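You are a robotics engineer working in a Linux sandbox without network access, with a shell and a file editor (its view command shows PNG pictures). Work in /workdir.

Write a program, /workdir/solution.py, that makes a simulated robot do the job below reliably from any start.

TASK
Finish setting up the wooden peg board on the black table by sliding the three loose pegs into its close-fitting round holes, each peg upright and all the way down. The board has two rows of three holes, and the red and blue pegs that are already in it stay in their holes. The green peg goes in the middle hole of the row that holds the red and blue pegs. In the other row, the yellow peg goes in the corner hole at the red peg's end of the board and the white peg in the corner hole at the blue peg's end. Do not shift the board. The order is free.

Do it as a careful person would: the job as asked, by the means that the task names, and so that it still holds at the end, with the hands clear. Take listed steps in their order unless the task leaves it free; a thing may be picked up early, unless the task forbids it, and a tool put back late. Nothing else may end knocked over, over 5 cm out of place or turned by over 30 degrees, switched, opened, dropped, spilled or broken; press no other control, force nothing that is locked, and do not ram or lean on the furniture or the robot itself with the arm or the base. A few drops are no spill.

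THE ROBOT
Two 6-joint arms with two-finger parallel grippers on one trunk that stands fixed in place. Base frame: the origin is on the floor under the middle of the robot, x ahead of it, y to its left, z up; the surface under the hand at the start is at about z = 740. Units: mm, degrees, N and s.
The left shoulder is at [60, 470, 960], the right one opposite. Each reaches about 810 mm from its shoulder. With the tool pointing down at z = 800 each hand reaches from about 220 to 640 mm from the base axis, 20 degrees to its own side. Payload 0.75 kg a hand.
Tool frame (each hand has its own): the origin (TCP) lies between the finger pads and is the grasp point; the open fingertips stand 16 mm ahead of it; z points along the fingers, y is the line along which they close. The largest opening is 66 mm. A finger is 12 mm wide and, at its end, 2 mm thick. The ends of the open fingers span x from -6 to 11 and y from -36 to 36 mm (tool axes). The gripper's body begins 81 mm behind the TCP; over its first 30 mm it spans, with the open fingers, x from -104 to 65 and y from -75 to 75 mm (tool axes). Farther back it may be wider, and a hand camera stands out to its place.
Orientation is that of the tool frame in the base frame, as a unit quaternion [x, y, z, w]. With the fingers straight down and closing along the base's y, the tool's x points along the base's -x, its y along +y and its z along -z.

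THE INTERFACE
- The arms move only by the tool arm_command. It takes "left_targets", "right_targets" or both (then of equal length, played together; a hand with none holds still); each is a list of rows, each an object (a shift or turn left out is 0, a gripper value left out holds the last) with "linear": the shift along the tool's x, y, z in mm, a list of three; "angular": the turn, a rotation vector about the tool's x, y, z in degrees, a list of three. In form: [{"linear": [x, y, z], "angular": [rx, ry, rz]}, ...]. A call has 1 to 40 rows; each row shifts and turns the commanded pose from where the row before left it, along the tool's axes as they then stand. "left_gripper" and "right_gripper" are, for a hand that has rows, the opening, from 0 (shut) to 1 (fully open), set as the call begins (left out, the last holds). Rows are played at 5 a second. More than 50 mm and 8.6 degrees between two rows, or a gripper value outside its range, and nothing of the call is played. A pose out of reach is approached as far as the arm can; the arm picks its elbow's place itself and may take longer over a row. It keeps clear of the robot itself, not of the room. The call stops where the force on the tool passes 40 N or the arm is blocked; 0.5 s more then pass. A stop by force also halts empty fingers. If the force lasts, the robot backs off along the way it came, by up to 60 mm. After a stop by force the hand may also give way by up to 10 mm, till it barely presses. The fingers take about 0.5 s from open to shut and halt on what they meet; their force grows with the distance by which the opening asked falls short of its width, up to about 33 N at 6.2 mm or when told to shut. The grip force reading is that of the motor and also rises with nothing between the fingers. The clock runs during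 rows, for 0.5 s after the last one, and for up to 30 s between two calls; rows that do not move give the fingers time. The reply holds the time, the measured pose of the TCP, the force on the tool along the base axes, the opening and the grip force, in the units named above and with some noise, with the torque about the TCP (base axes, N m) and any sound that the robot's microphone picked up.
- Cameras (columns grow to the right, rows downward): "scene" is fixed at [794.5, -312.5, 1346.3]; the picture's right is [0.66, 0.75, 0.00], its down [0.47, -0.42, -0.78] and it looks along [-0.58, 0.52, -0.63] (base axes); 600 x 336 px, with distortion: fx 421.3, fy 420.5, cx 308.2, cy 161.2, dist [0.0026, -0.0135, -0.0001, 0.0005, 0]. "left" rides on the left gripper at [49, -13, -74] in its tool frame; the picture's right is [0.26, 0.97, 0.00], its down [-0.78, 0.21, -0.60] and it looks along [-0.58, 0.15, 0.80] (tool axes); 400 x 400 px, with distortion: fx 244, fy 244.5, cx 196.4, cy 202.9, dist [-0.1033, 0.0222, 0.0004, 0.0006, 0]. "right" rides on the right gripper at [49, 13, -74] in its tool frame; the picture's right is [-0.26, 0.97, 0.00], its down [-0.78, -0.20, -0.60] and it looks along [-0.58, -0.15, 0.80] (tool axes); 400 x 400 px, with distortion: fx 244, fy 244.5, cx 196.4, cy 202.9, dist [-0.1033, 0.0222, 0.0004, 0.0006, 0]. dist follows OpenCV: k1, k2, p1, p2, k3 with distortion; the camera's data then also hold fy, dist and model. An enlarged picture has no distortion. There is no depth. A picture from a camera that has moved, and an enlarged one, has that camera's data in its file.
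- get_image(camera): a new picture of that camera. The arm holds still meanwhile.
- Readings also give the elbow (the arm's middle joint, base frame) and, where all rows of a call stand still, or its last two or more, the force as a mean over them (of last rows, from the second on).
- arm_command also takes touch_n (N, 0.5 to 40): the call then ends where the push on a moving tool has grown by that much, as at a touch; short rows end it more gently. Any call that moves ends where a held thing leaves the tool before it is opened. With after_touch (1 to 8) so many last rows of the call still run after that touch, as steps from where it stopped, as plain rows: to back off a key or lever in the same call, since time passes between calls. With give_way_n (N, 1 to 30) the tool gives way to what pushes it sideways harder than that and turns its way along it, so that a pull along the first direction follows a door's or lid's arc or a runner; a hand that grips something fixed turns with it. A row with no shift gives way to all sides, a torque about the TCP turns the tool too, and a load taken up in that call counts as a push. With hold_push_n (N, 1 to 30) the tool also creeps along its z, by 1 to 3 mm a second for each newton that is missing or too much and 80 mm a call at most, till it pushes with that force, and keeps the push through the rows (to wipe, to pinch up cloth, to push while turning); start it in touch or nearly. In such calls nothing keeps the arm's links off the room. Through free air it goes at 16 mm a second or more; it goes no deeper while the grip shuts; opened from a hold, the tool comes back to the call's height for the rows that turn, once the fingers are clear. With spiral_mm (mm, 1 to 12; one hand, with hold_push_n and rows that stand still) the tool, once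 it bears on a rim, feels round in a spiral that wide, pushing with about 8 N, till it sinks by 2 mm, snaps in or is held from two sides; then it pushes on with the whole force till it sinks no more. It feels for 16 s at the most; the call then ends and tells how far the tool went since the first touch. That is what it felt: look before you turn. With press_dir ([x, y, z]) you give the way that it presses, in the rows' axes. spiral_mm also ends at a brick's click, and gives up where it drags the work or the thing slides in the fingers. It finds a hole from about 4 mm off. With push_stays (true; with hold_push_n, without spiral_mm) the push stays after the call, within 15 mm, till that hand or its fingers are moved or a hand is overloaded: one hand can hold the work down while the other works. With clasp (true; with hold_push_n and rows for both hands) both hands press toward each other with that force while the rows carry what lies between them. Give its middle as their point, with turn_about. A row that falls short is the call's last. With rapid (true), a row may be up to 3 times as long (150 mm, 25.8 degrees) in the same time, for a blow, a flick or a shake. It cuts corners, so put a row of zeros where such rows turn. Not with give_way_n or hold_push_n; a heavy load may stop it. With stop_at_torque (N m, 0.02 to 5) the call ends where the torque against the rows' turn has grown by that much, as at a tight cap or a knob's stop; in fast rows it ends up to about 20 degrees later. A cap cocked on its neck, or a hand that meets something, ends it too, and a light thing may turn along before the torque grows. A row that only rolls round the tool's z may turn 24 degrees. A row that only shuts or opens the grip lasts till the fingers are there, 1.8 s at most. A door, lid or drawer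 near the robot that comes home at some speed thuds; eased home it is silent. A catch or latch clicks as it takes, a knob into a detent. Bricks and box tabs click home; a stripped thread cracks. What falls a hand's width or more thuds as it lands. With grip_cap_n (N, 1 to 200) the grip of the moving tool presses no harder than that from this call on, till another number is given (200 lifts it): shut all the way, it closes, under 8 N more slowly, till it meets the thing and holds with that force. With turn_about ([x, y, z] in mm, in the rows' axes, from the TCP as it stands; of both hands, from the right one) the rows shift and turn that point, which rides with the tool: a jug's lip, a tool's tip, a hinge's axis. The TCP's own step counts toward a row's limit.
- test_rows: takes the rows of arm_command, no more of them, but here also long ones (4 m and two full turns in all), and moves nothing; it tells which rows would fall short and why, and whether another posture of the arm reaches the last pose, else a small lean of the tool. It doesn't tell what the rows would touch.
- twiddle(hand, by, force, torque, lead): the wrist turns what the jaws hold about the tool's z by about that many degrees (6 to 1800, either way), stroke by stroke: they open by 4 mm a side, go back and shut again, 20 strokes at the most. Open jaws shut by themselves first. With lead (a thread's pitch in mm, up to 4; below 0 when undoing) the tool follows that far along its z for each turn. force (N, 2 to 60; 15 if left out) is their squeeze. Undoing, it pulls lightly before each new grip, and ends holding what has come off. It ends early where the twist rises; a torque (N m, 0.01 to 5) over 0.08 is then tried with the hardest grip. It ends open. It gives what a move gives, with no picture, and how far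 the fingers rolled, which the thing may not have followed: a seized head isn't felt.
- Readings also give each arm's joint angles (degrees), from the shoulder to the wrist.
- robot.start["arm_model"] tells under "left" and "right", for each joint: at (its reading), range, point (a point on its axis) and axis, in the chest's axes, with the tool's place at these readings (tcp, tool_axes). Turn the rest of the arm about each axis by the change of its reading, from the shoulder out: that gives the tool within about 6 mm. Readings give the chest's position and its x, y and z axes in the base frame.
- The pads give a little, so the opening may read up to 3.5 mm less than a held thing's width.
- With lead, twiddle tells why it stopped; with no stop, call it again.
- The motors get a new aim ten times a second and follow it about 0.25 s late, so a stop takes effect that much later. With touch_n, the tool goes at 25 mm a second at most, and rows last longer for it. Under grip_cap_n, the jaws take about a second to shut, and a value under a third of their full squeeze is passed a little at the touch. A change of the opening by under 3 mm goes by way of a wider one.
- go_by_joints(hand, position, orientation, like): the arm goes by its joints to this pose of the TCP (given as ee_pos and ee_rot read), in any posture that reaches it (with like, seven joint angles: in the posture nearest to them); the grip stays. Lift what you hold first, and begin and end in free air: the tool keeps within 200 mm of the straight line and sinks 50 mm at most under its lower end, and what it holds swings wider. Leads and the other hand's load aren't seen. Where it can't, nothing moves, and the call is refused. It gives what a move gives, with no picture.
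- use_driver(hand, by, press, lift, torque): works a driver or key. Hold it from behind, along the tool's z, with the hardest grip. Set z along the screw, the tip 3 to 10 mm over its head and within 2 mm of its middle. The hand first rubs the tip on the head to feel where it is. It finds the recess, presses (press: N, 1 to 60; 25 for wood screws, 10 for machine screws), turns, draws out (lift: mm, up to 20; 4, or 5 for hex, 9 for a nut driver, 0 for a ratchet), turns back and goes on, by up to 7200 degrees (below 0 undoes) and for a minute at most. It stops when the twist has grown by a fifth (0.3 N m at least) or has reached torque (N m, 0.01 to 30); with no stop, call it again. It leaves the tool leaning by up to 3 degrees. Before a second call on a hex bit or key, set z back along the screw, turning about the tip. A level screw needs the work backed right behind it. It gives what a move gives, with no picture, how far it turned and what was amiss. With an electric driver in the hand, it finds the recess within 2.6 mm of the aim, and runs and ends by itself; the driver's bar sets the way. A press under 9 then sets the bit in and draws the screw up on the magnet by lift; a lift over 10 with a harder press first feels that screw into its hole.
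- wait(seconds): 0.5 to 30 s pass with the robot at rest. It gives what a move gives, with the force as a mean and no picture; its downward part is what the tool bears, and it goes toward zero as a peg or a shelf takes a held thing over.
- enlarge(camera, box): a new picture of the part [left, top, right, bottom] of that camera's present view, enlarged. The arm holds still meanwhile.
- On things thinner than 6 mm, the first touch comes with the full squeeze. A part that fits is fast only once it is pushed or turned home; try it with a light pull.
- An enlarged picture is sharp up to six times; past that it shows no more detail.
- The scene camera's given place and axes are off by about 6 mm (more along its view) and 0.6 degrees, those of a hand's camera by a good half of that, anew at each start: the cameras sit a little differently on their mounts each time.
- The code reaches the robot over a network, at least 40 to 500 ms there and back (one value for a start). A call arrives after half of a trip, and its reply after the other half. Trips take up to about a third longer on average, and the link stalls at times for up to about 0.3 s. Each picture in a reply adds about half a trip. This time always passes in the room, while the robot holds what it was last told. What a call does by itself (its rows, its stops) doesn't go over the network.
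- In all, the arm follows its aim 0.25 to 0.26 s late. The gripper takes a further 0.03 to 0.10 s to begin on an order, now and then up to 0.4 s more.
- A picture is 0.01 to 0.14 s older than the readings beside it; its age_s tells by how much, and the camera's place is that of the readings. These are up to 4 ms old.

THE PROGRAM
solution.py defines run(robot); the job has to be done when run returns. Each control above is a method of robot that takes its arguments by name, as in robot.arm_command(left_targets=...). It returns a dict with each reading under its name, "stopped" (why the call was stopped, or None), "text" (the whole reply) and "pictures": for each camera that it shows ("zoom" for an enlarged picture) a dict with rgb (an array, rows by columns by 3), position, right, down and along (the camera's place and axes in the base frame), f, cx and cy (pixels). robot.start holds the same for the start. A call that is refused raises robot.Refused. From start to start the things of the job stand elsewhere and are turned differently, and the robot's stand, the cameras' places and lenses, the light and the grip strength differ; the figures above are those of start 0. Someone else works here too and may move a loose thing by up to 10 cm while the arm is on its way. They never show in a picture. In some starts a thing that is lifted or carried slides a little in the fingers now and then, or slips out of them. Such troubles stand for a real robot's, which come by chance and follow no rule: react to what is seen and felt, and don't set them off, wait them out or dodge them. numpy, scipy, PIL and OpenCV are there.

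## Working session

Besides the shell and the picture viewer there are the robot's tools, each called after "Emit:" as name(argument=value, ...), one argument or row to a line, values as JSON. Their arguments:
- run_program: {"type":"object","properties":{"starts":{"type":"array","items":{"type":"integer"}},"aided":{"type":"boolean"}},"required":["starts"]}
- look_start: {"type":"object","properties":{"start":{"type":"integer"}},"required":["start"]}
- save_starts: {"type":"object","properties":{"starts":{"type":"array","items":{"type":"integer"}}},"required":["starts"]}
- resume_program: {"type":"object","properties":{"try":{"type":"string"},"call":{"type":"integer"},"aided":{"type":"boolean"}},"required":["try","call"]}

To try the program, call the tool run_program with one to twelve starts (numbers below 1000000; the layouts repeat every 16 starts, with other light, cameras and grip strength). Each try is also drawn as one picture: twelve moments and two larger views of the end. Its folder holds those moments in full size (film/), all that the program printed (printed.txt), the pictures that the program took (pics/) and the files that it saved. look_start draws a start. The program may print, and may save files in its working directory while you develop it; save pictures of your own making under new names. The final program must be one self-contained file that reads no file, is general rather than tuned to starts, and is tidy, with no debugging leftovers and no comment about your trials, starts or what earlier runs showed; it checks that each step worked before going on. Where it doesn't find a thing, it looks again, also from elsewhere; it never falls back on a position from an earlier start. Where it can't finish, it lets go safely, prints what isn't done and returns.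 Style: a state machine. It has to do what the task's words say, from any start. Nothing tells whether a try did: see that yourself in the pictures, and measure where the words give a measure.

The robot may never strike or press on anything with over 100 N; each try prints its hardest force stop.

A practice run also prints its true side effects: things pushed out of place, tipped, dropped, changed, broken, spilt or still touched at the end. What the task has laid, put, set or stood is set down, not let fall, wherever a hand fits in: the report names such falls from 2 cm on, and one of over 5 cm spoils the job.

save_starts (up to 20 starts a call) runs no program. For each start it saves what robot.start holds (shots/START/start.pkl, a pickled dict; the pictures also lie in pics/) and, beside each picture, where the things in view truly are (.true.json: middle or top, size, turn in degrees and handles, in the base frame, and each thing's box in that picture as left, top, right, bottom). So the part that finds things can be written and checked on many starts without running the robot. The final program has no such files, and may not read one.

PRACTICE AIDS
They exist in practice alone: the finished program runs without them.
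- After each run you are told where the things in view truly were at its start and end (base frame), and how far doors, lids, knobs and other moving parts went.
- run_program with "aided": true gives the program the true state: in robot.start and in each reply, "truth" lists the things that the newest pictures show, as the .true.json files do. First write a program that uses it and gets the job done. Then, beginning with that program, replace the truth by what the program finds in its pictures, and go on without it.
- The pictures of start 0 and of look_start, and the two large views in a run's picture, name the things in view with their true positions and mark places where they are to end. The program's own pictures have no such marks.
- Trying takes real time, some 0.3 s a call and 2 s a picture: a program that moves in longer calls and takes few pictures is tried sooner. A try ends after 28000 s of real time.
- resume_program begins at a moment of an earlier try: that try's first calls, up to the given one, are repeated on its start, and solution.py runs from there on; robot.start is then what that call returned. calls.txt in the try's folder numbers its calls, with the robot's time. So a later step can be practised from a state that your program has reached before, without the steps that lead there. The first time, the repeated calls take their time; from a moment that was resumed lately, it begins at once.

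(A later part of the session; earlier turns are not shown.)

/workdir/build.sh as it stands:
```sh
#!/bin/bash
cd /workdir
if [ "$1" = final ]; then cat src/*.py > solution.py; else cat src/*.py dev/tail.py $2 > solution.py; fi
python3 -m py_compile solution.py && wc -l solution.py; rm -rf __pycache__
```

```bash
cd /workdir; cat src/4_job.py
```

```text
# ---------------------------------------------------------------- the job

class Job:
    """The state machine. Each state does one step, checks it and returns the next state."""

    def __init__(self, robot):
        self.robot = robot
        self.arms = [Arm(robot, side) for side in ("left", "right")]
        self.layout = Layout()
        self.scene_error = np.zeros(3)
        self.mirages, self.spots = [], []
        self.surveys, self.approaches, self.decisions = 0, dict.fromkeys(LOOSE, 0), 0
        self.arm, self.inspectors, self.peg_seen, self.board_seen = self.arms[0], set(), False, False
        self.colour, self.grip, self.planned_grip = None, None, None
        self.taking, self.origin, self.putting, self.rest = None, None, None, None

    def run(self):
        state, mishaps = self.survey, 0
        for _ in range(MOST_STATES):
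            try:
                state = state()
            except Interrupted as reason:
                print(f"A move was cut short: {reason}")
                state, mishaps = self.recover, mishaps + 1
            if state is None or mishaps > MOST_MISHAPS:
                break
        self.finish()

    def finish(self):
        """Let go of what is still held, get the hands clear and tell what is not done."""
        steps = [self.put_back, self.swing, self.set_down, self.release] if self.gripping() else []
        for step in [*steps, self.park_all]:
            try:
                step()
            except Interrupted as reason:
                print(f"A move was cut short: {reason}")
        for colour in self.layout.missing():
            print(f"Not done: the {colour} peg is not in its hole.")

    # ------------------------------------------------------------ states

    def survey(self):
        """With the arms out of the way, find the board and the loose pegs."""
        self.surveys += 1
        if self.surveys > MOST_SURVEYS:
            return None
        self.park_all()
        layout = self.layout
        layout.loose, board, self.inspectors = {}, None, set()
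        for view in self.overviews():
            board = board or find_board(view, layout.seated)
            layout.board = board or layout.board
            self.note_pegs(view, [colour for colour in layout.missing() if colour not in layout.loose])
            if board and len(layout.loose) == len(layout.missing()):
                break
        return self.survey if layout.board is None else self.choose

    def choose(self):
        """Take the next peg for which there is a way, once that arm has inspected the board."""
        layout = self.layout
        wanted = [colour for colour in layout.missing() if self.approaches[colour] < MOST_APPROACHES]
        for colour in sorted((colour for colour in wanted if colour in layout.loose), key=layout.in_order):
            frame = layout.loose[colour]
            blocked = layout.in_order(colour) and not layout.has_room(layout.board.mouth(colour), colour)
            plan = not blocked and (self.direct_plan(colour, frame) or self.relay_plan(colour, frame))
            if plan:
                self.colour, (_, self.arm, self.grip, self.taking) = colour, plan
                return self.approach if self.arm in self.inspectors else self.inspect
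        if not self.inspectors:
            self.arm = max(self.arms, key=lambda arm: arm.chain.spare_reach(self.board_lookout(arm)))
            return self.inspect
        return self.survey if wanted else None

    def inspect(self):
        """Measure the board from above, see which pegs are home and renew the places of the others."""
        arm, layout = self.arm, self.layout
        self.park_all(but=arm)
        self.withdraw(arm)
        arm.set_opening(FULL_OPENING)
        arm.travel(self.board_lookout(arm))
        view = arm.look()
        if not self.see_board(view):
            return self.survey
        found = {(colour, hole): peg_in_hole(view, layout.board, hole, colour, layout.seated)
                 for colour, hole in itertools.product(LOOSE, HOLE_OF) if hole not in FIXED}
        found = {pair: frame for pair, frame in found.items() if frame is not None}
        home = [colour for (colour, hole), frame in found.items() if hole == colour and layout.sunk(frame) > HOME_DEPTH]
        self.inspectors.add(arm)
        layout.seated = [*FIXED, *home]
        layout.loose = {colour: frame for colour, frame in layout.loose.items() if colour not in home}
        if layout.missing():
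            self.check_scene()
            self.note_pegs(view, [colour for colour in layout.missing() if colour not in layout.loose])
        layout.loose.update({colour: frame for (colour, hole), frame in found.items() if not {colour, hole} & {*home}})
        return self.choose

    def approach(self):
        """Come down on the peg along the fingers, looking at it on the way."""
        arm, colour = self.arm, self.colour
        self.approaches[colour] += 1
        self.park_all(but=arm)
        arm.set_opening(PICK_OPENING)
        for back, allowed in ((115, 35), (50, 10), (0, 5)):
            arm.travel(arm.chain.within_reach(self.taking @ pose(position=-back * UP)), stride=25 if back > 50 else 12)
            expected = self.taking @ self.grip
            frame = self.see_peg(arm.look(), expected)
            if frame is None:
                self.mirages.append((colour, middle(expected)))
                return self.survey
            self.layout.loose[colour] = frame
            if norm(middle(frame) - middle(expected)) > allowed or angle_between(frame[:3, 2], expected[:3, 2]) > 20:
                self.withdraw(arm)
                return self.choose
            self.taking = shifted(self.taking, apply(frame, PEG_HOLD) - apply(expected, PEG_HOLD))
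        return self.grasp

    def grasp(self):
        arm, layout = self.arm, self.layout
        arm.settle(self.taking, PINCH, across=1.2, height=3.0 if stands(layout.loose[self.colour]) else 2.0)
        self.grip = inv(arm.tool) @ self.taking @ self.grip
        self.grip[1, 3] -= middle(self.grip)[1]
        self.taking, self.decisions = arm.tool, 0
        self.origin = layout.loose.pop(self.colour)
        arm.squeeze = LIGHT_GRIP if layout.sunk(self.origin) else FIRM_GRIP
        arm.set_opening(0)
        place = middle(self.origin)
        if not self.gripping():
            return self.recover
        if layout.level_at(place) == TABLE_Z:
            self.spots.append(place)
        return self.lift

    def lift(self):
        """Raise the peg clear of the board's top, and see how it sits in the fingers."""
        rise = CARRY_Z + PEG_RADIUS * (not stands(self.peg())) - self.peg()[2, 3]
        if rise > 4:
            self.arm.slide(rise * UP, self.grip[:3, 3])
        self.arm.squeeze = FIRM_GRIP
        return self.decide if self.watch() else self.recover

    def decide(self):
        """Held as it is, the peg goes into its hole, or else on to the table to be taken anew, or else back."""
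        colour = self.colour
        self.decisions += 1
        self.planned_grip, self.rest, self.putting = self.grip, None, None
        if self.decisions <= 6 and angle_between(self.grip[:3, 2], -UP) < LEANS[-1] + 8:
            self.putting = self.into_hole(self.arm, colour, self.grip)[1]
        if self.putting is None and self.decisions <= 9:
            _, self.rest, self.putting = self.best_rest(self.arm, colour, self.grip, self.rests(colour))
        if self.putting is None:
            return self.put_back
        return self.carry if stands(self.peg()) and stands(self.putting @ self.grip) else self.swing

    def swing(self):
        """High above the other things, turn the peg as it is to go down and take it to its place."""
        arm, centre = self.arm, middle(self.grip)
        for tool in (arm.tool, self.putting):
            aloft = shifted(tool, (TURNING_Z - apply(tool, centre)[2]) * UP)
            arm.travel(arm.chain.within_reach(aloft), centre, stride=12)
        if not self.watch():
            return self.recover
        return self.decide if self.rest is None or self.has_slid() else self.set_down

    def carry(self):
        """Take the peg to its place leg by leg, low over the table and round the other pegs."""
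        arm = self.arm
        for _ in range(12):
            foot, here = self.grip[:3, 3], self.peg()[:3, 3]
            goal = self.layout.board.seat(self.colour) if self.rest is None else self.rest
            place = np.append(goal[:2, 3], CARRY_Z)
            final = self.holding(pose(position=place), self.putting)
            if norm((place - here)[:2]) < 8 and norm(difference(final, arm.tool)[3:]) < 8:
                return self.align if self.rest is None else self.set_down
            way = self.layout.route(np.append(here[:2], CARRY_Z), place, self.colour)
            legs = norm(np.diff(way, axis=0), axis=1) + 0.01
            length = min(legs[0], 90.0)
            turning = turn(difference(final, arm.tool)[3:] * length / legs.sum())
            corner = way[0] + (way[1] - way[0]) * length / legs[0]
            arm.travel(placing(turning @ arm.tool[:3, :3], foot, corner), foot, stride=12)
            if not self.watch():
                return self.recover
            if self.has_slid():
                break
        return self.lift

    def align(self):
        """Bring the peg's foot on to the shoulder's arc into the hole, till the camera finds no more to correct.
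        From here on the grip is light, so that the peg yields and not the board."""
        arm = self.arm
        arm.squeeze = LIGHT_GRIP
        for attempt in range(5):
            arc = arm.arc(self.grip[:3, 3])
            hover = self.layout.board.mouth(self.colour) + np.append((HOVER_GAP - CROSSING_GAP) * arc, HOVER_GAP)
            arm.settle(self.holding(pose(position=hover), arm.tool), self.grip[:3, 3], 0.5, 3.5, arc)
            if not self.watch():
                return self.recover
            way = self.way_to_hole()
            miss = norm(way[:2] - (way[2] + CROSSING_GAP) * arc)
            if self.has_slid() or miss > 12 or not (self.peg_seen and self.board_seen):
                break
            if miss < 0.6 + 0.1 * attempt and angle_between(self.peg()[:3, 2], UP) < 2.8:
                return self.enter
        return self.lift

    def enter(self):
        """Dip the peg's foot into the hole, and see whether it went in or stands on the rim."""
        for _ in range(3):
            if self.way_to_hole()[2] < ENTRY_DEPTH - 1.8:
                self.arm.dip(ENTRY_DEPTH - self.way_to_hole()[2], self.grip[:3, 3])
        self.planned_grip = self.grip
        if not self.watch():
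            return self.recover
        return self.insert if self.entered() else self.lift

    def insert(self):
        """Slide the peg down to the bottom of its hole."""
        foot = self.planned_grip[:3, 3]
        for _ in range(3):
            sideways = self.layout.board.mouth(self.colour) - apply(self.arm.tool, foot)
            self.arm.slide(np.append(sideways[:2], self.way_to_hole()[2] - HOLE_DEPTH), foot)
            if not self.watch():
                return self.recover
            if not self.entered():
                break
            if self.way_to_hole()[2] > HOME_DEPTH:
                self.layout.seated.append(self.colour)
                return self.release
        return self.lift

    def put_back(self):
        """With nowhere else to go, the peg returns to the place that it was taken from."""
        self.rest, self.putting = self.origin, self.holding(self.origin, self.taking)
        return self.swing

    def set_down(self):
        """Lower the peg, with a light grip, till it is on the table."""
        foot = self.grip[:3, 3]
        self.arm.settle(shifted(self.holding(self.rest, self.putting), 15 * UP), foot, across=4.0, height=5.0)
        if not self.watch():
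            return self.recover
        self.arm.squeeze = LIGHT_GRIP
        for _ in range(4):
            gap = apply(self.peg(), PEG)[:, 2].min() - self.layout.level_at(middle(self.peg()))
            if gap < 1.5 or self.arm.slide(-max(gap, 3.5) * UP, foot) < 1:
                break
        self.layout.loose[self.colour] = resting(self.peg())
        return self.release

    def release(self):
        self.arm.squeeze, self.inspectors = FIRM_GRIP, set()
        self.arm.set_opening(max(PLACE_OPENING, self.arm.opening + 12))
        self.withdraw(self.arm)
        return self.inspect

    def recover(self):
        """After a mishap: go on with a peg that is still held, or else let go and look anew."""
        if self.gripping():
            return self.lift
        return self.survey if self.layout.board is None else self.release

    # ------------------------------------------------------------ moving and holding

    def withdraw(self, arm):
        height = FREE_Z - arm.tool[2, 3]
        if height > 12:
            arm.travel(arm.chain.within_reach(shifted(arm.tool, height * UP)), stride=12)

    def park_all(self, but=None):
        for arm in self.arms:
            place = arm.chain.shoulder * [0, 0.96, 0] + [330, 0, 1000]
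            if arm is not but and norm(arm.tool[:3, 3] - place) > 40:
                self.withdraw(arm)
                arm.travel(pose(tool_rotation(0, 0), place))

    def board_lookout(self, arm):
        centre = self.layout.board.frame[:3, 3]
        for lean in range(5, 50, 5):
            tool = placing(tool_rotation(bearing(centre - arm.chain.shoulder), lean), np.array([-14, 0, 185]), centre)
            if arm.chain.spare_reach(tool) > 30:
                break
        return tool

    def gripping(self):
        return 13 < self.arm.opening < 23

    def peg(self):
        return self.arm.tool @ self.grip

    def way_to_hole(self):
        """From the held peg's foot to the middle of its hole's rim."""
        return self.layout.board.mouth(self.colour) - self.peg()[:3, 3]

    def entered(self):
        return self.peg_seen and self.way_to_hole()[2] > 4

    def has_slid(self):
        change = difference(self.grip, self.planned_grip)
        return norm(change[:3]) > 7 or angle_between(self.grip[:3, 2], self.planned_grip[:3, 2]) > 8

    def holding(self, frame, like):
        """The tool pose, turned as little as can be from `like`, that has the gripped peg at `frame`."""
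        rotation = turn_onto(like[:3, :3] @ self.grip[:3, 2], frame[:3, 2]) @ like[:3, :3]
        return placing(rotation, self.grip[:3, 3], frame[:3, 3])

    # ------------------------------------------------------------ planning

    def into_hole(self, arm, colour, grip):
        """(cost, tool pose) to have a peg in its hole with that grip."""
        layout = self.layout
        if not layout.has_room(layout.board.mouth(colour), colour):
            return np.inf, None
        return layout.best_tool(arm.chain, colour, layout.board.seat(colour), grip, PLACE_OPENING)

    def takings(self, colour, frame, leans):
        """(cost, arm, grip, tool pose) for each way to take a peg with one of these leans. A lying peg may be
        met a little askew: the closing fingers turn it."""
        ends, skews = ([frame], [0]) if stands(frame) else ([frame, other_way_up(frame)], [0, -14, 14])
        for skew, arm, end, lean in itertools.product(skews, self.arms, ends, leans):
            grip, pinched = grip_at(lean), placing(turn(skew * UP) @ end[:3, :3], PEG_HOLD, apply(end, PEG_HOLD))
            cost, tool = self.layout.best_tool(arm.chain, colour, pinched, grip, PICK_OPENING)
            if tool is not None:
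                yield 0.5 * cost + 0.25 * (lean + abs(skew)) + 2 * (arm not in self.inspectors), arm, grip, tool

    def direct_plan(self, colour, frame):
        """The best way to take a standing peg so that it can go straight into its hole, or None."""
        return cheapest((cost + self.into_hole(arm, colour, grip)[0], arm, grip, tool)
                        for cost, arm, grip, tool in self.takings(colour, frame, LEANS if stands(frame) else ()))

    def relay_plan(self, colour, frame):
        """The best way to take a peg so that it can be stood, or at least laid, in a better place, or None."""
        rests = self.rests(colour, middle(frame))
        for leans in [SHIFTING_LEANS] if stands(frame) else [RAISING_LEANS, LAYING_LEANS]:
            plan = cheapest((cost + self.best_rest(arm, colour, grip, rests)[0], arm, grip, tool)
                            for cost, arm, grip, tool in self.takings(colour, frame, leans))
            if plan:
                return plan
        return None

    def rests(self, colour, *more):
        """(cost, pose) to leave a peg on the table where pegs have been, so that it can be taken again."""
        layout, rests = self.layout, []
        for rank, spot in enumerate([*self.spots, *more]):
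            spot, room = np.append(spot[:2], TABLE_Z), layout.board.distance(spot)
            if room > 20 and layout.has_room(spot, colour):
                cost, frame = 2 * rank + 0.1 * max(0, 60 - room), pose(position=spot)
                rests.append((cost + 50 * (self.direct_plan(colour, frame) is None), frame))
                frames = [lying(spot + PEG_RADIUS * UP, azimuth) for azimuth in range(0, 360, 30) if room > 40]
                rests += [(cost + 100, frame) for frame in frames if any(self.takings(colour, frame, RAISING_LEANS))]
        return sorted(rests, key=lambda rest: rest[0])

    def best_rest(self, arm, colour, grip, rests):
        """(cost, the peg's pose, tool pose) of the best of these rests for that grip."""
        best = (np.inf, None, None)
        for cost, frame in rests:
            if cost < best[0]:
                effort, tool = self.layout.best_tool(arm.chain, colour, frame, grip, PICK_OPENING)
                best = min(best, (cost + effort, frame, tool), key=lambda option: option[0])
        return best

    # ------------------------------------------------------------ looking

    def scene(self):
        view = View(self.robot.get_image(camera="scene")["pictures"]["scene"])
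        view.camera = shifted(view.camera, -self.scene_error)
        return view

    def overviews(self):
        """The scene camera's view, then the hand cameras' from several places."""
        yield self.scene()
        for arm in self.arms:
            self.park_all(but=arm)
            side = np.sign(arm.chain.shoulder[1])
            for x, y in ((290, 260), (290, 20), (470, 120), (470, 300)):
                arm.travel(pose(tool_rotation(0, 0), [x, side * y, 980]))
                yield arm.look()

    def note_pegs(self, view, colours):
        for colour in colours:
            for frame in self.layout.candidates(view, colour, max(0.66 - 0.06 * self.surveys, 0.4)):
                if sum(name == colour and norm(place - middle(frame)) < 30 for name, place in self.mirages) < 2:
                    self.layout.loose[colour] = frame
                    break

    def check_scene(self):
        """Learn the scene camera's error from the measured board, and renew the loose pegs' places."""
        view = self.scene()
        board = find_board(view, self.layout.seated)
        if board is not None:
            error = (board.frame - self.layout.board.frame)[:3, 3] * [1, 1, 0]
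            self.scene_error += error
            view.camera = shifted(view.camera, -error)
        self.note_pegs(view, self.layout.missing())

    def board_guesses(self, view, others, fresh):
        """Where the board may be in a hand's view, and how far that may be off."""
        layout = self.layout
        if fresh:
            yield layout.board, (2.0, 0.5)
        board, match = match_board(view, layout.board, layout.seated, others, reach=12.0 if fresh else 36.0)
        if match > 0.4:
            yield board, (6.0, 3.0)
        board = find_board(view, layout.seated)
        if board is not None:
            yield board, (6.0, 3.0)

    def see_board(self, view, others=(), fresh=False):
        """Measure the board in a hand's view. Tells whether it was there."""
        best, best_agreement = None, 0.65
        for guess, doubt in self.board_guesses(view, others, fresh):
            board, agreement = fit_board(view, guess, self.layout.seated, others, doubt)
            agreement -= 0.002 * min(norm((board.frame - self.layout.board.frame)[:3, 3]), 70)
            if agreement > best_agreement and angle_between(board.frame[:3, 2], UP) < 10:
                best, best_agreement = board, agreement
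            if best_agreement > 0.82:
                break
        if best is not None:
            self.layout.board = best.moved(self.arm.level(view, best.frame, BOARD_Z))
        return best is not None

    def see_peg(self, view, expected):
        """The pose of the chosen peg in a hand's view, or None."""
        layout, fits = self.layout, []
        others = [apply(frame, PEG) for frame in layout.pegs(but=self.colour)]
        for guess in [expected, *layout.candidates(view, self.colour)[:4]]:
            fits.append(fit_peg(view, self.colour, guess, around(view, guess, 6.0), (5.0, 2.0),
                                in_front(view, others, guess), layout.sunk(guess)))
            if fits[-1][1] > 0.85:
                break
        frame, agreement = max(fits, key=lambda fit: fit[1])
        if agreement < 0.5:
            return None
        if layout.sunk(frame):
            return frame
        return resting(other_way_up(frame) if frame[:3, 2] @ expected[:3, 2] < 0 and not stands(frame) else frame)

    def watch(self):
        """Measure the peg in the fingers, and the board if it is in view. Tells whether the peg is there."""
        if not self.gripping():
            return False
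        view = self.arm.look()
        peg = view.tool @ self.grip
        cases = ((in_fingers(view, peg, 1.6, 3.5), self.layout.sunk(peg)), (in_fingers(view, peg, 24, 42), 0.0))
        fits = [fit_peg(view, self.colour, peg, trials, (1.5, 3.0), (), sunk) for trials, sunk in cases]
        frame, agreement = max(fits, key=lambda fit: fit[1])
        self.peg_seen = agreement > 0.45
        if self.peg_seen:
            self.grip = inv(view.tool) @ frame
        near = self.layout.board.distance(peg[:3, 3]) < 80 and stands(peg) and stands(view.tool)
        self.board_seen = near and self.see_board(view, [apply(view.tool @ self.grip, PEG)], fresh=True)
        return self.gripping()


def cheapest(plans):
    return min((plan for plan in plans if plan[0] < np.inf), key=lambda plan: plan[0], default=None)


def run(robot):
    Job(robot).run()
```

```bash
cd /workdir; cat dev/tail.py; cat dev/x_drop.py; cat dev/ed.py; sed -n 160,180p src/1_vision.py; ls; ls dev
```

```text
# ======== development hooks
import pickle as _pk, time as _tm, traceback as _tb
np.set_printoptions(suppress=True, linewidth=220, precision=1)
_LOG = []; _T = [0.0]; _CUR = [None]; _LINES = []
def _say(*a):
    _LINES.append(f"[{_T[0]:.0f}] " + " ".join(str(x) for x in a))
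def _vd(v):
    if not hasattr(v, "_id"):
        v._id = len(_LOG); _LOG.append(("view", dict(rgb=v.rgb, focal=v.focal, centre=v.centre, dist=v.distortion, camera=v.camera.copy(), tool=None if v.tool is None else v.tool.copy(), opening=v.opening)))
    return v._id
def _plain(x):
    if isinstance(x, Board): return ("Board", x.frame.copy(), x.red_side)
    if isinstance(x, (list, tuple)): return [_plain(y) for y in x]
    return x.copy() if isinstance(x, np.ndarray) else x
def _wrapf(name, fmt):
    f = globals()[name]
    def g(view, *a, **k):
        i = _vd(view); cam = view.camera.copy(); pa = _plain([None if isinstance(x, np.ndarray) and x.ndim == 3 else x for x in a]); r = f(view, *a, **k)
        _LOG.append((name, dict(view=i, camera=cam, args=pa, kw=k, res=_plain(r), state=_CUR[0], t=_T[0])))
        _say("   ", name, f"v{i}", fmt(a, r)); return r
    globals()[name] = g
_wrapf("fit_peg", lambda a, r: f"{a[0]} {r[0][:3,3]} d{r[0][:3,3]-a[1][:3,3]} ax{np.degrees(r[0][:2,2])} ag {r[1]:.2f}")
_wrapf("fit_board", lambda a, r: f"{r[0].frame[:3,3]} n{np.degrees(r[0].frame[:2,2])} yaw {bearing(r[0].frame[:3,0]):.1f} ag {r[1]:.2f}")
_wrapf("find_board", lambda a, r: None if r is None else r.frame[:3, 3])
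def _wraps(name):
    f = getattr(Job, name)
    def g(self):
        _CUR[0] = name
        _say(name, self.colour, self.arm and self.arm.side, "" if self.arm is None else f"tcp {self.arm.tool[:3,3]} w {self.arm.opening}", "" if self.grip is None else f"grip {self.grip[:3,3]} {angle_between(self.grip[:3,2],-UP):.1f}")
        if name in ("enter", "insert", "release") and self.rest is None and self.gripping():
            peg = self.arm.tool @ self.grip
            _say("    foot-mouth", peg[:3, 3] - self.layout.board.mouth(self.colour), "tilt", np.degrees(peg[:2, 2]))
            for extra in _EXTRA: extra(self, name)
        if name == "choose": _say("    loose", {c: (middle(f).round().tolist(), "up" if stands(f) else "LYING") for c, f in self.layout.loose.items()}, self.layout.seated[2:])
        if len(_STATES) > 250: raise RuntimeError("DEV STATE LIMIT")
        _STATES.append(name); return f(self)
    g.__name__ = name; setattr(Job, name, g)
_STATES = []; _EXTRA = []
for _n in [n for n in "survey inspect choose approach grasp lift decide carry align enter insert set_down release recover finish swing put_back".split() if hasattr(Job, n)]: _wraps(_n)
def _wrapa(name):
    f = getattr(Arm, name)
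    def g(self, goal, point=ORIGIN, *a, **k):
        p0 = apply(self.tool, point); u = heading(bearing(p0 - self.chain.shoulder)); B = np.array([u, np.cross(UP, u), UP]); q0 = self.joints
        r = f(self, goal, point, *a, **k); p1 = apply(self.tool, point)
        want = p0 + goal if name == "slide" else p0 + np.append(goal, 0) if name == "trim" else apply(goal, point)
        ang = "" if name != "travel" else difference(goal, self.tool)[3:]
        _say("      ~", name, "want", B @ (want - p0), "err", B @ (p1 - want), ang, "b", " ".join("%.1f" % x for x in self.bias), "tr %.2f" % self.trail[1], "F%.0f" % norm(_LOG[-1][1].get("rep", {}).get(self.side + "_ft_force", [0])))
        _LOG.append(("move", dict(name=name, state=_CUR[0], want=B @ (want - p0), err=B @ (p1 - want), dq=self.joints - q0, lead=self.aim - self.joints)))
        return r
    setattr(Arm, name, g)
for _n in ("travel", "trim", "slide"): _wrapa(_n)
class _Robot:
    def __init__(s, r): s._r = r; s.start = r.start; s.Refused = r.Refused; s.n = 0; s.np = 0; s.t0 = _tm.time()
    def __getattr__(s, name):
        f = getattr(s._r, name)
        def g(**k):
            s.n += 1
            if s.n > 700 or _tm.time() - s.t0 > 700: raise RuntimeError("DEV LIMIT")
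            try: rep = f(**k)
            except s.Refused as e:
                _say("REFUSED", s.n, e); _LOG.append(("refused", dict(kw=k))); raise
            _T[0] = rep.get("t", _T[0]); s.np += bool(rep.get("pictures"))
            _LOG.append(("call", dict(name=name, kw=k, n=s.n, state=_CUR[0], rep={a: b for a, b in rep.items() if a not in ("pictures",)})))
            if rep.get("stopped"): _say("STOPPED", s.n, rep["stopped"])
            return rep
        return g
_run = run
def run(robot):
    r = _Robot(robot); t0 = _tm.time(); _LOG.append(('start', robot.start))
    try: _run(r)
    except Exception: print(_tb.format_exc()[-1500:])
    _pk.dump(_LOG, open("log.pkl", "wb")); open("trace.txt", "w").write("\n".join(_LINES) + "\n")
    short = dict(survey="S", inspect="i", choose="", approach="A", grasp="G", lift="L", carry="c", align="a", enter="e", insert="I", set_down="D", release="R ", recover="!!", finish="F", decide="", swing="T", put_back="P")
    print("".join(short.get(x, x) for x in _STATES), f"| calls {r.n} pics {r.np} t {_T[0]:.0f} real {_tm.time()-t0:.0f}")

_dropped = set(); _carry = Job.carry
_rng = None
def _dropcarry(self):
    global _rng
    if _rng is None: _rng = np.random.default_rng(int(abs(self.robot.start["left_ee_pos"][0] * 10 + self.robot.start["pictures"]["scene"]["rgb"][100, 100, 0])))
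    if self.colour in _DROP and self.colour not in _dropped:
        _dropped.add(self.colour); arm = self.arm
        way = self.layout.route(np.append(self.peg()[:2, 3], CARRY_Z), np.append(self.layout.board.mouth(self.colour)[:2], CARRY_Z), self.colour)
        step = (way[1] - way[0]) * _rng.uniform(0.1, 0.4)
        d = unit(step) * min(norm(step), 40)
        if norm(step - d) > 3: arm.travel(shifted(arm.tool, step - d), stride=12)
        here = arm.chain.forward(arm.aim)[0]
        aims = [arm.chain.solve(shifted(here, d * k), arm.aim) for k in (0.33, 0.66, 1)]
        for _ in range(50):
            want = here @ pose(turn(24 * heading(_rng.uniform(0, 360))))
            if arm.chain.spare_reach(want) > 55 and arm.chain.posture(want) is not None: break
        tilt = arm.chain.solve(want, arm.aim)
        try:
            arm._play([tilt]); arm._play([a + tilt - arm.chain.solve(here, arm.aim) for a in aims], **{f"{arm.side}_gripper": 0.42})
        except Interrupted: pass
        arm.set_opening(0)
        _say("DROPPED at", self.peg()[:3, 3])
        raise Interrupted("test drop")
    return _carry(self)
Job.carry = _dropcarry
_DROP = ("green", "white")
def sub(f,a,b):
    s=open(f).read();assert s.count(a)==1,(f,s.count(a),a[:60]);open(f,'w').write(s.replace(a,b))
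def between(f,a,b,new):
    s=open(f).read();i=s.index(a);j=s.index(b,i) if b else len(s);open(f,'w').write(s[:i]+new+s[j:])
H,V,A,L,J=['/workdir/src/'+n for n in ('0_head.py','1_vision.py','2_arm.py','3_layout.py','4_job.py')]
    for patch, centre in view.patches(colour):
        rough = view.point_at(centre, level + PEG_RADIUS)
        if rough is None or not 150 < patch.sum() / view.scale_at(rough) ** 2 < 4000:
            continue
        fits = []
        for rotation, height in postures:
            aim = centre
            for _ in range(2):
                middle = view.point_at(aim, level + height)
                if middle is None:
                    break
                frame = placing(rotation, PEG_MIDDLE, middle)
                shape = view.cover([apply(frame, body)]) & visible
                if not shape.any():
                    break
                aim = aim + centre - np.argwhere(shape).mean(0)[::-1]
            else:
                fits.append(((shape & patch).sum() / (shape | patch).sum(), frame))
        found += [fit for fit in fits if fit[0] > 0.2]
    return sorted(found, key=lambda fit: -fit[0])

build.sh
dev
pics
runs
shots
solution.py
src
start0
a.png
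an1.py
an2.py
an3.py
an_d.py
an_e.py
an_j.py
an_t.py
b.png
c.png
col.py
dry.py
ed.py
exp1.py
exp2.py
exp3.py
exp4.py
exp_base.py
extra.py
fing0.py
fing1.py
fing2.py
hands.png
ins.sh
kin.py
lib.py
q1.py
q10.py
q11.py
q12.py
q13.py
q14.py
q15.py
q16.py
q17.py
q18.py
q2.py
q3.py
q4.py
q5.py
q6.py
q7.py
q8.py
q9.py
rp0.py
rp1.py
rp2.py
rp3.py
scenes0.png
scenes1.png
solution_016.py
src_015
t_board.py
t_lie.py
t_lie2.py
t_lie3.py
t_mask.py
t_plan.py
t_scene.py
t_white.py
tail.py
vis0.py
x_creep.py
x_drop.py
```

```bash
cd /workdir; ls runs | tail -5; ls runs/*020* ; ls runs/020*/* | head -40
```

```text
019_start7
020_start12
020_start4
020_start7
020_start9
runs/020_start12:
calls.txt
film
film.png
log.pkl
pics
printed.txt
solution.py
trace.txt

runs/020_start4:
calls.txt
film
film.png
log.pkl
pics
printed.txt
solution.py
trace.txt

runs/020_start7:
calls.txt
film
film.png
log.pkl
pics
printed.txt
solution.py
trace.txt

runs/020_start9:
calls.txt
film
film.png
log.pkl
pics
printed.txt
solution.py
trace.txt
runs/020_start12/calls.txt
runs/020_start12/film.png
runs/020_start12/log.pkl
runs/020_start12/printed.txt
runs/020_start12/solution.py
runs/020_start12/trace.txt
runs/020_start4/calls.txt
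runs/020_start4/film.png
runs/020_start4/log.pkl
runs/020_start4/printed.txt
runs/020_start4/solution.py
runs/020_start4/trace.txt
runs/020_start7/calls.txt
runs/020_start7/film.png
runs/020_start7/log.pkl
runs/020_start7/printed.txt
runs/020_start7/solution.py
runs/020_start7/trace.txt
runs/020_start9/calls.txt
runs/020_start9/film.png
runs/020_start9/log.pkl
runs/020_start9/printed.txt
runs/020_start9/solution.py
runs/020_start9/trace.txt

runs/020_start12/film:
00_0s.png
01_19s.png
02_54s.png
03_82s.png
04_107s.png
05_151s.png
06_191s.png
07_254s.png
08_288s.png
09_322s.png
10_373s.png
11_391s.png

runs/020_start12/pics:
```

View /workdir/runs/020_start12/film.png

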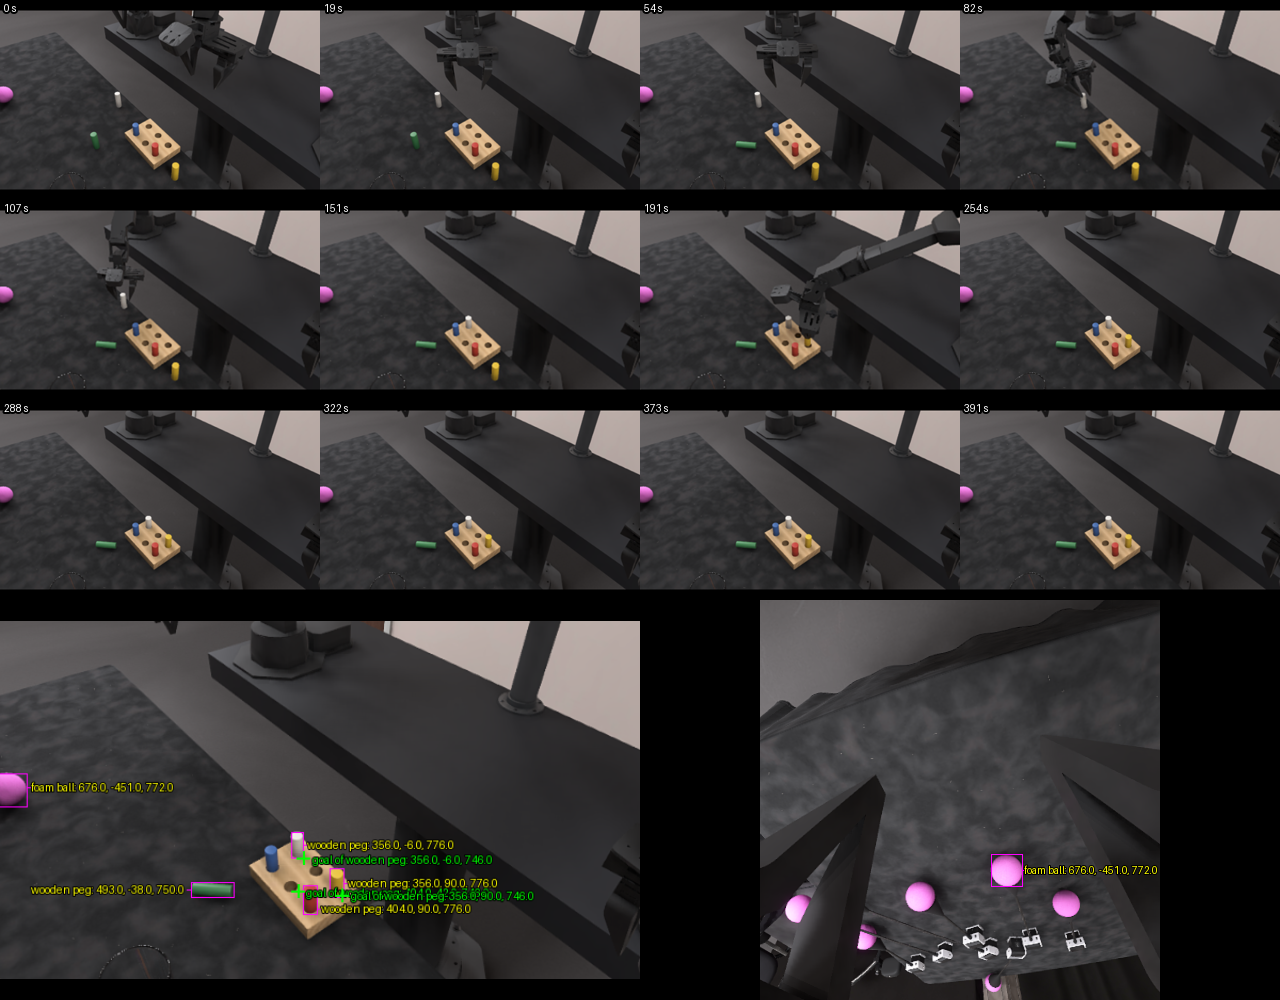

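```bash
cd /workdir; awk 'length>120{print FILENAME": "FNR": "length}' src/*.py; python3 -m pyflakes --version 2>&1 | head -1; ./build.sh dev
```

```text
src/1_vision.py: 231: 124
python3.13: No module named pyflakes
1489 solution.py
```

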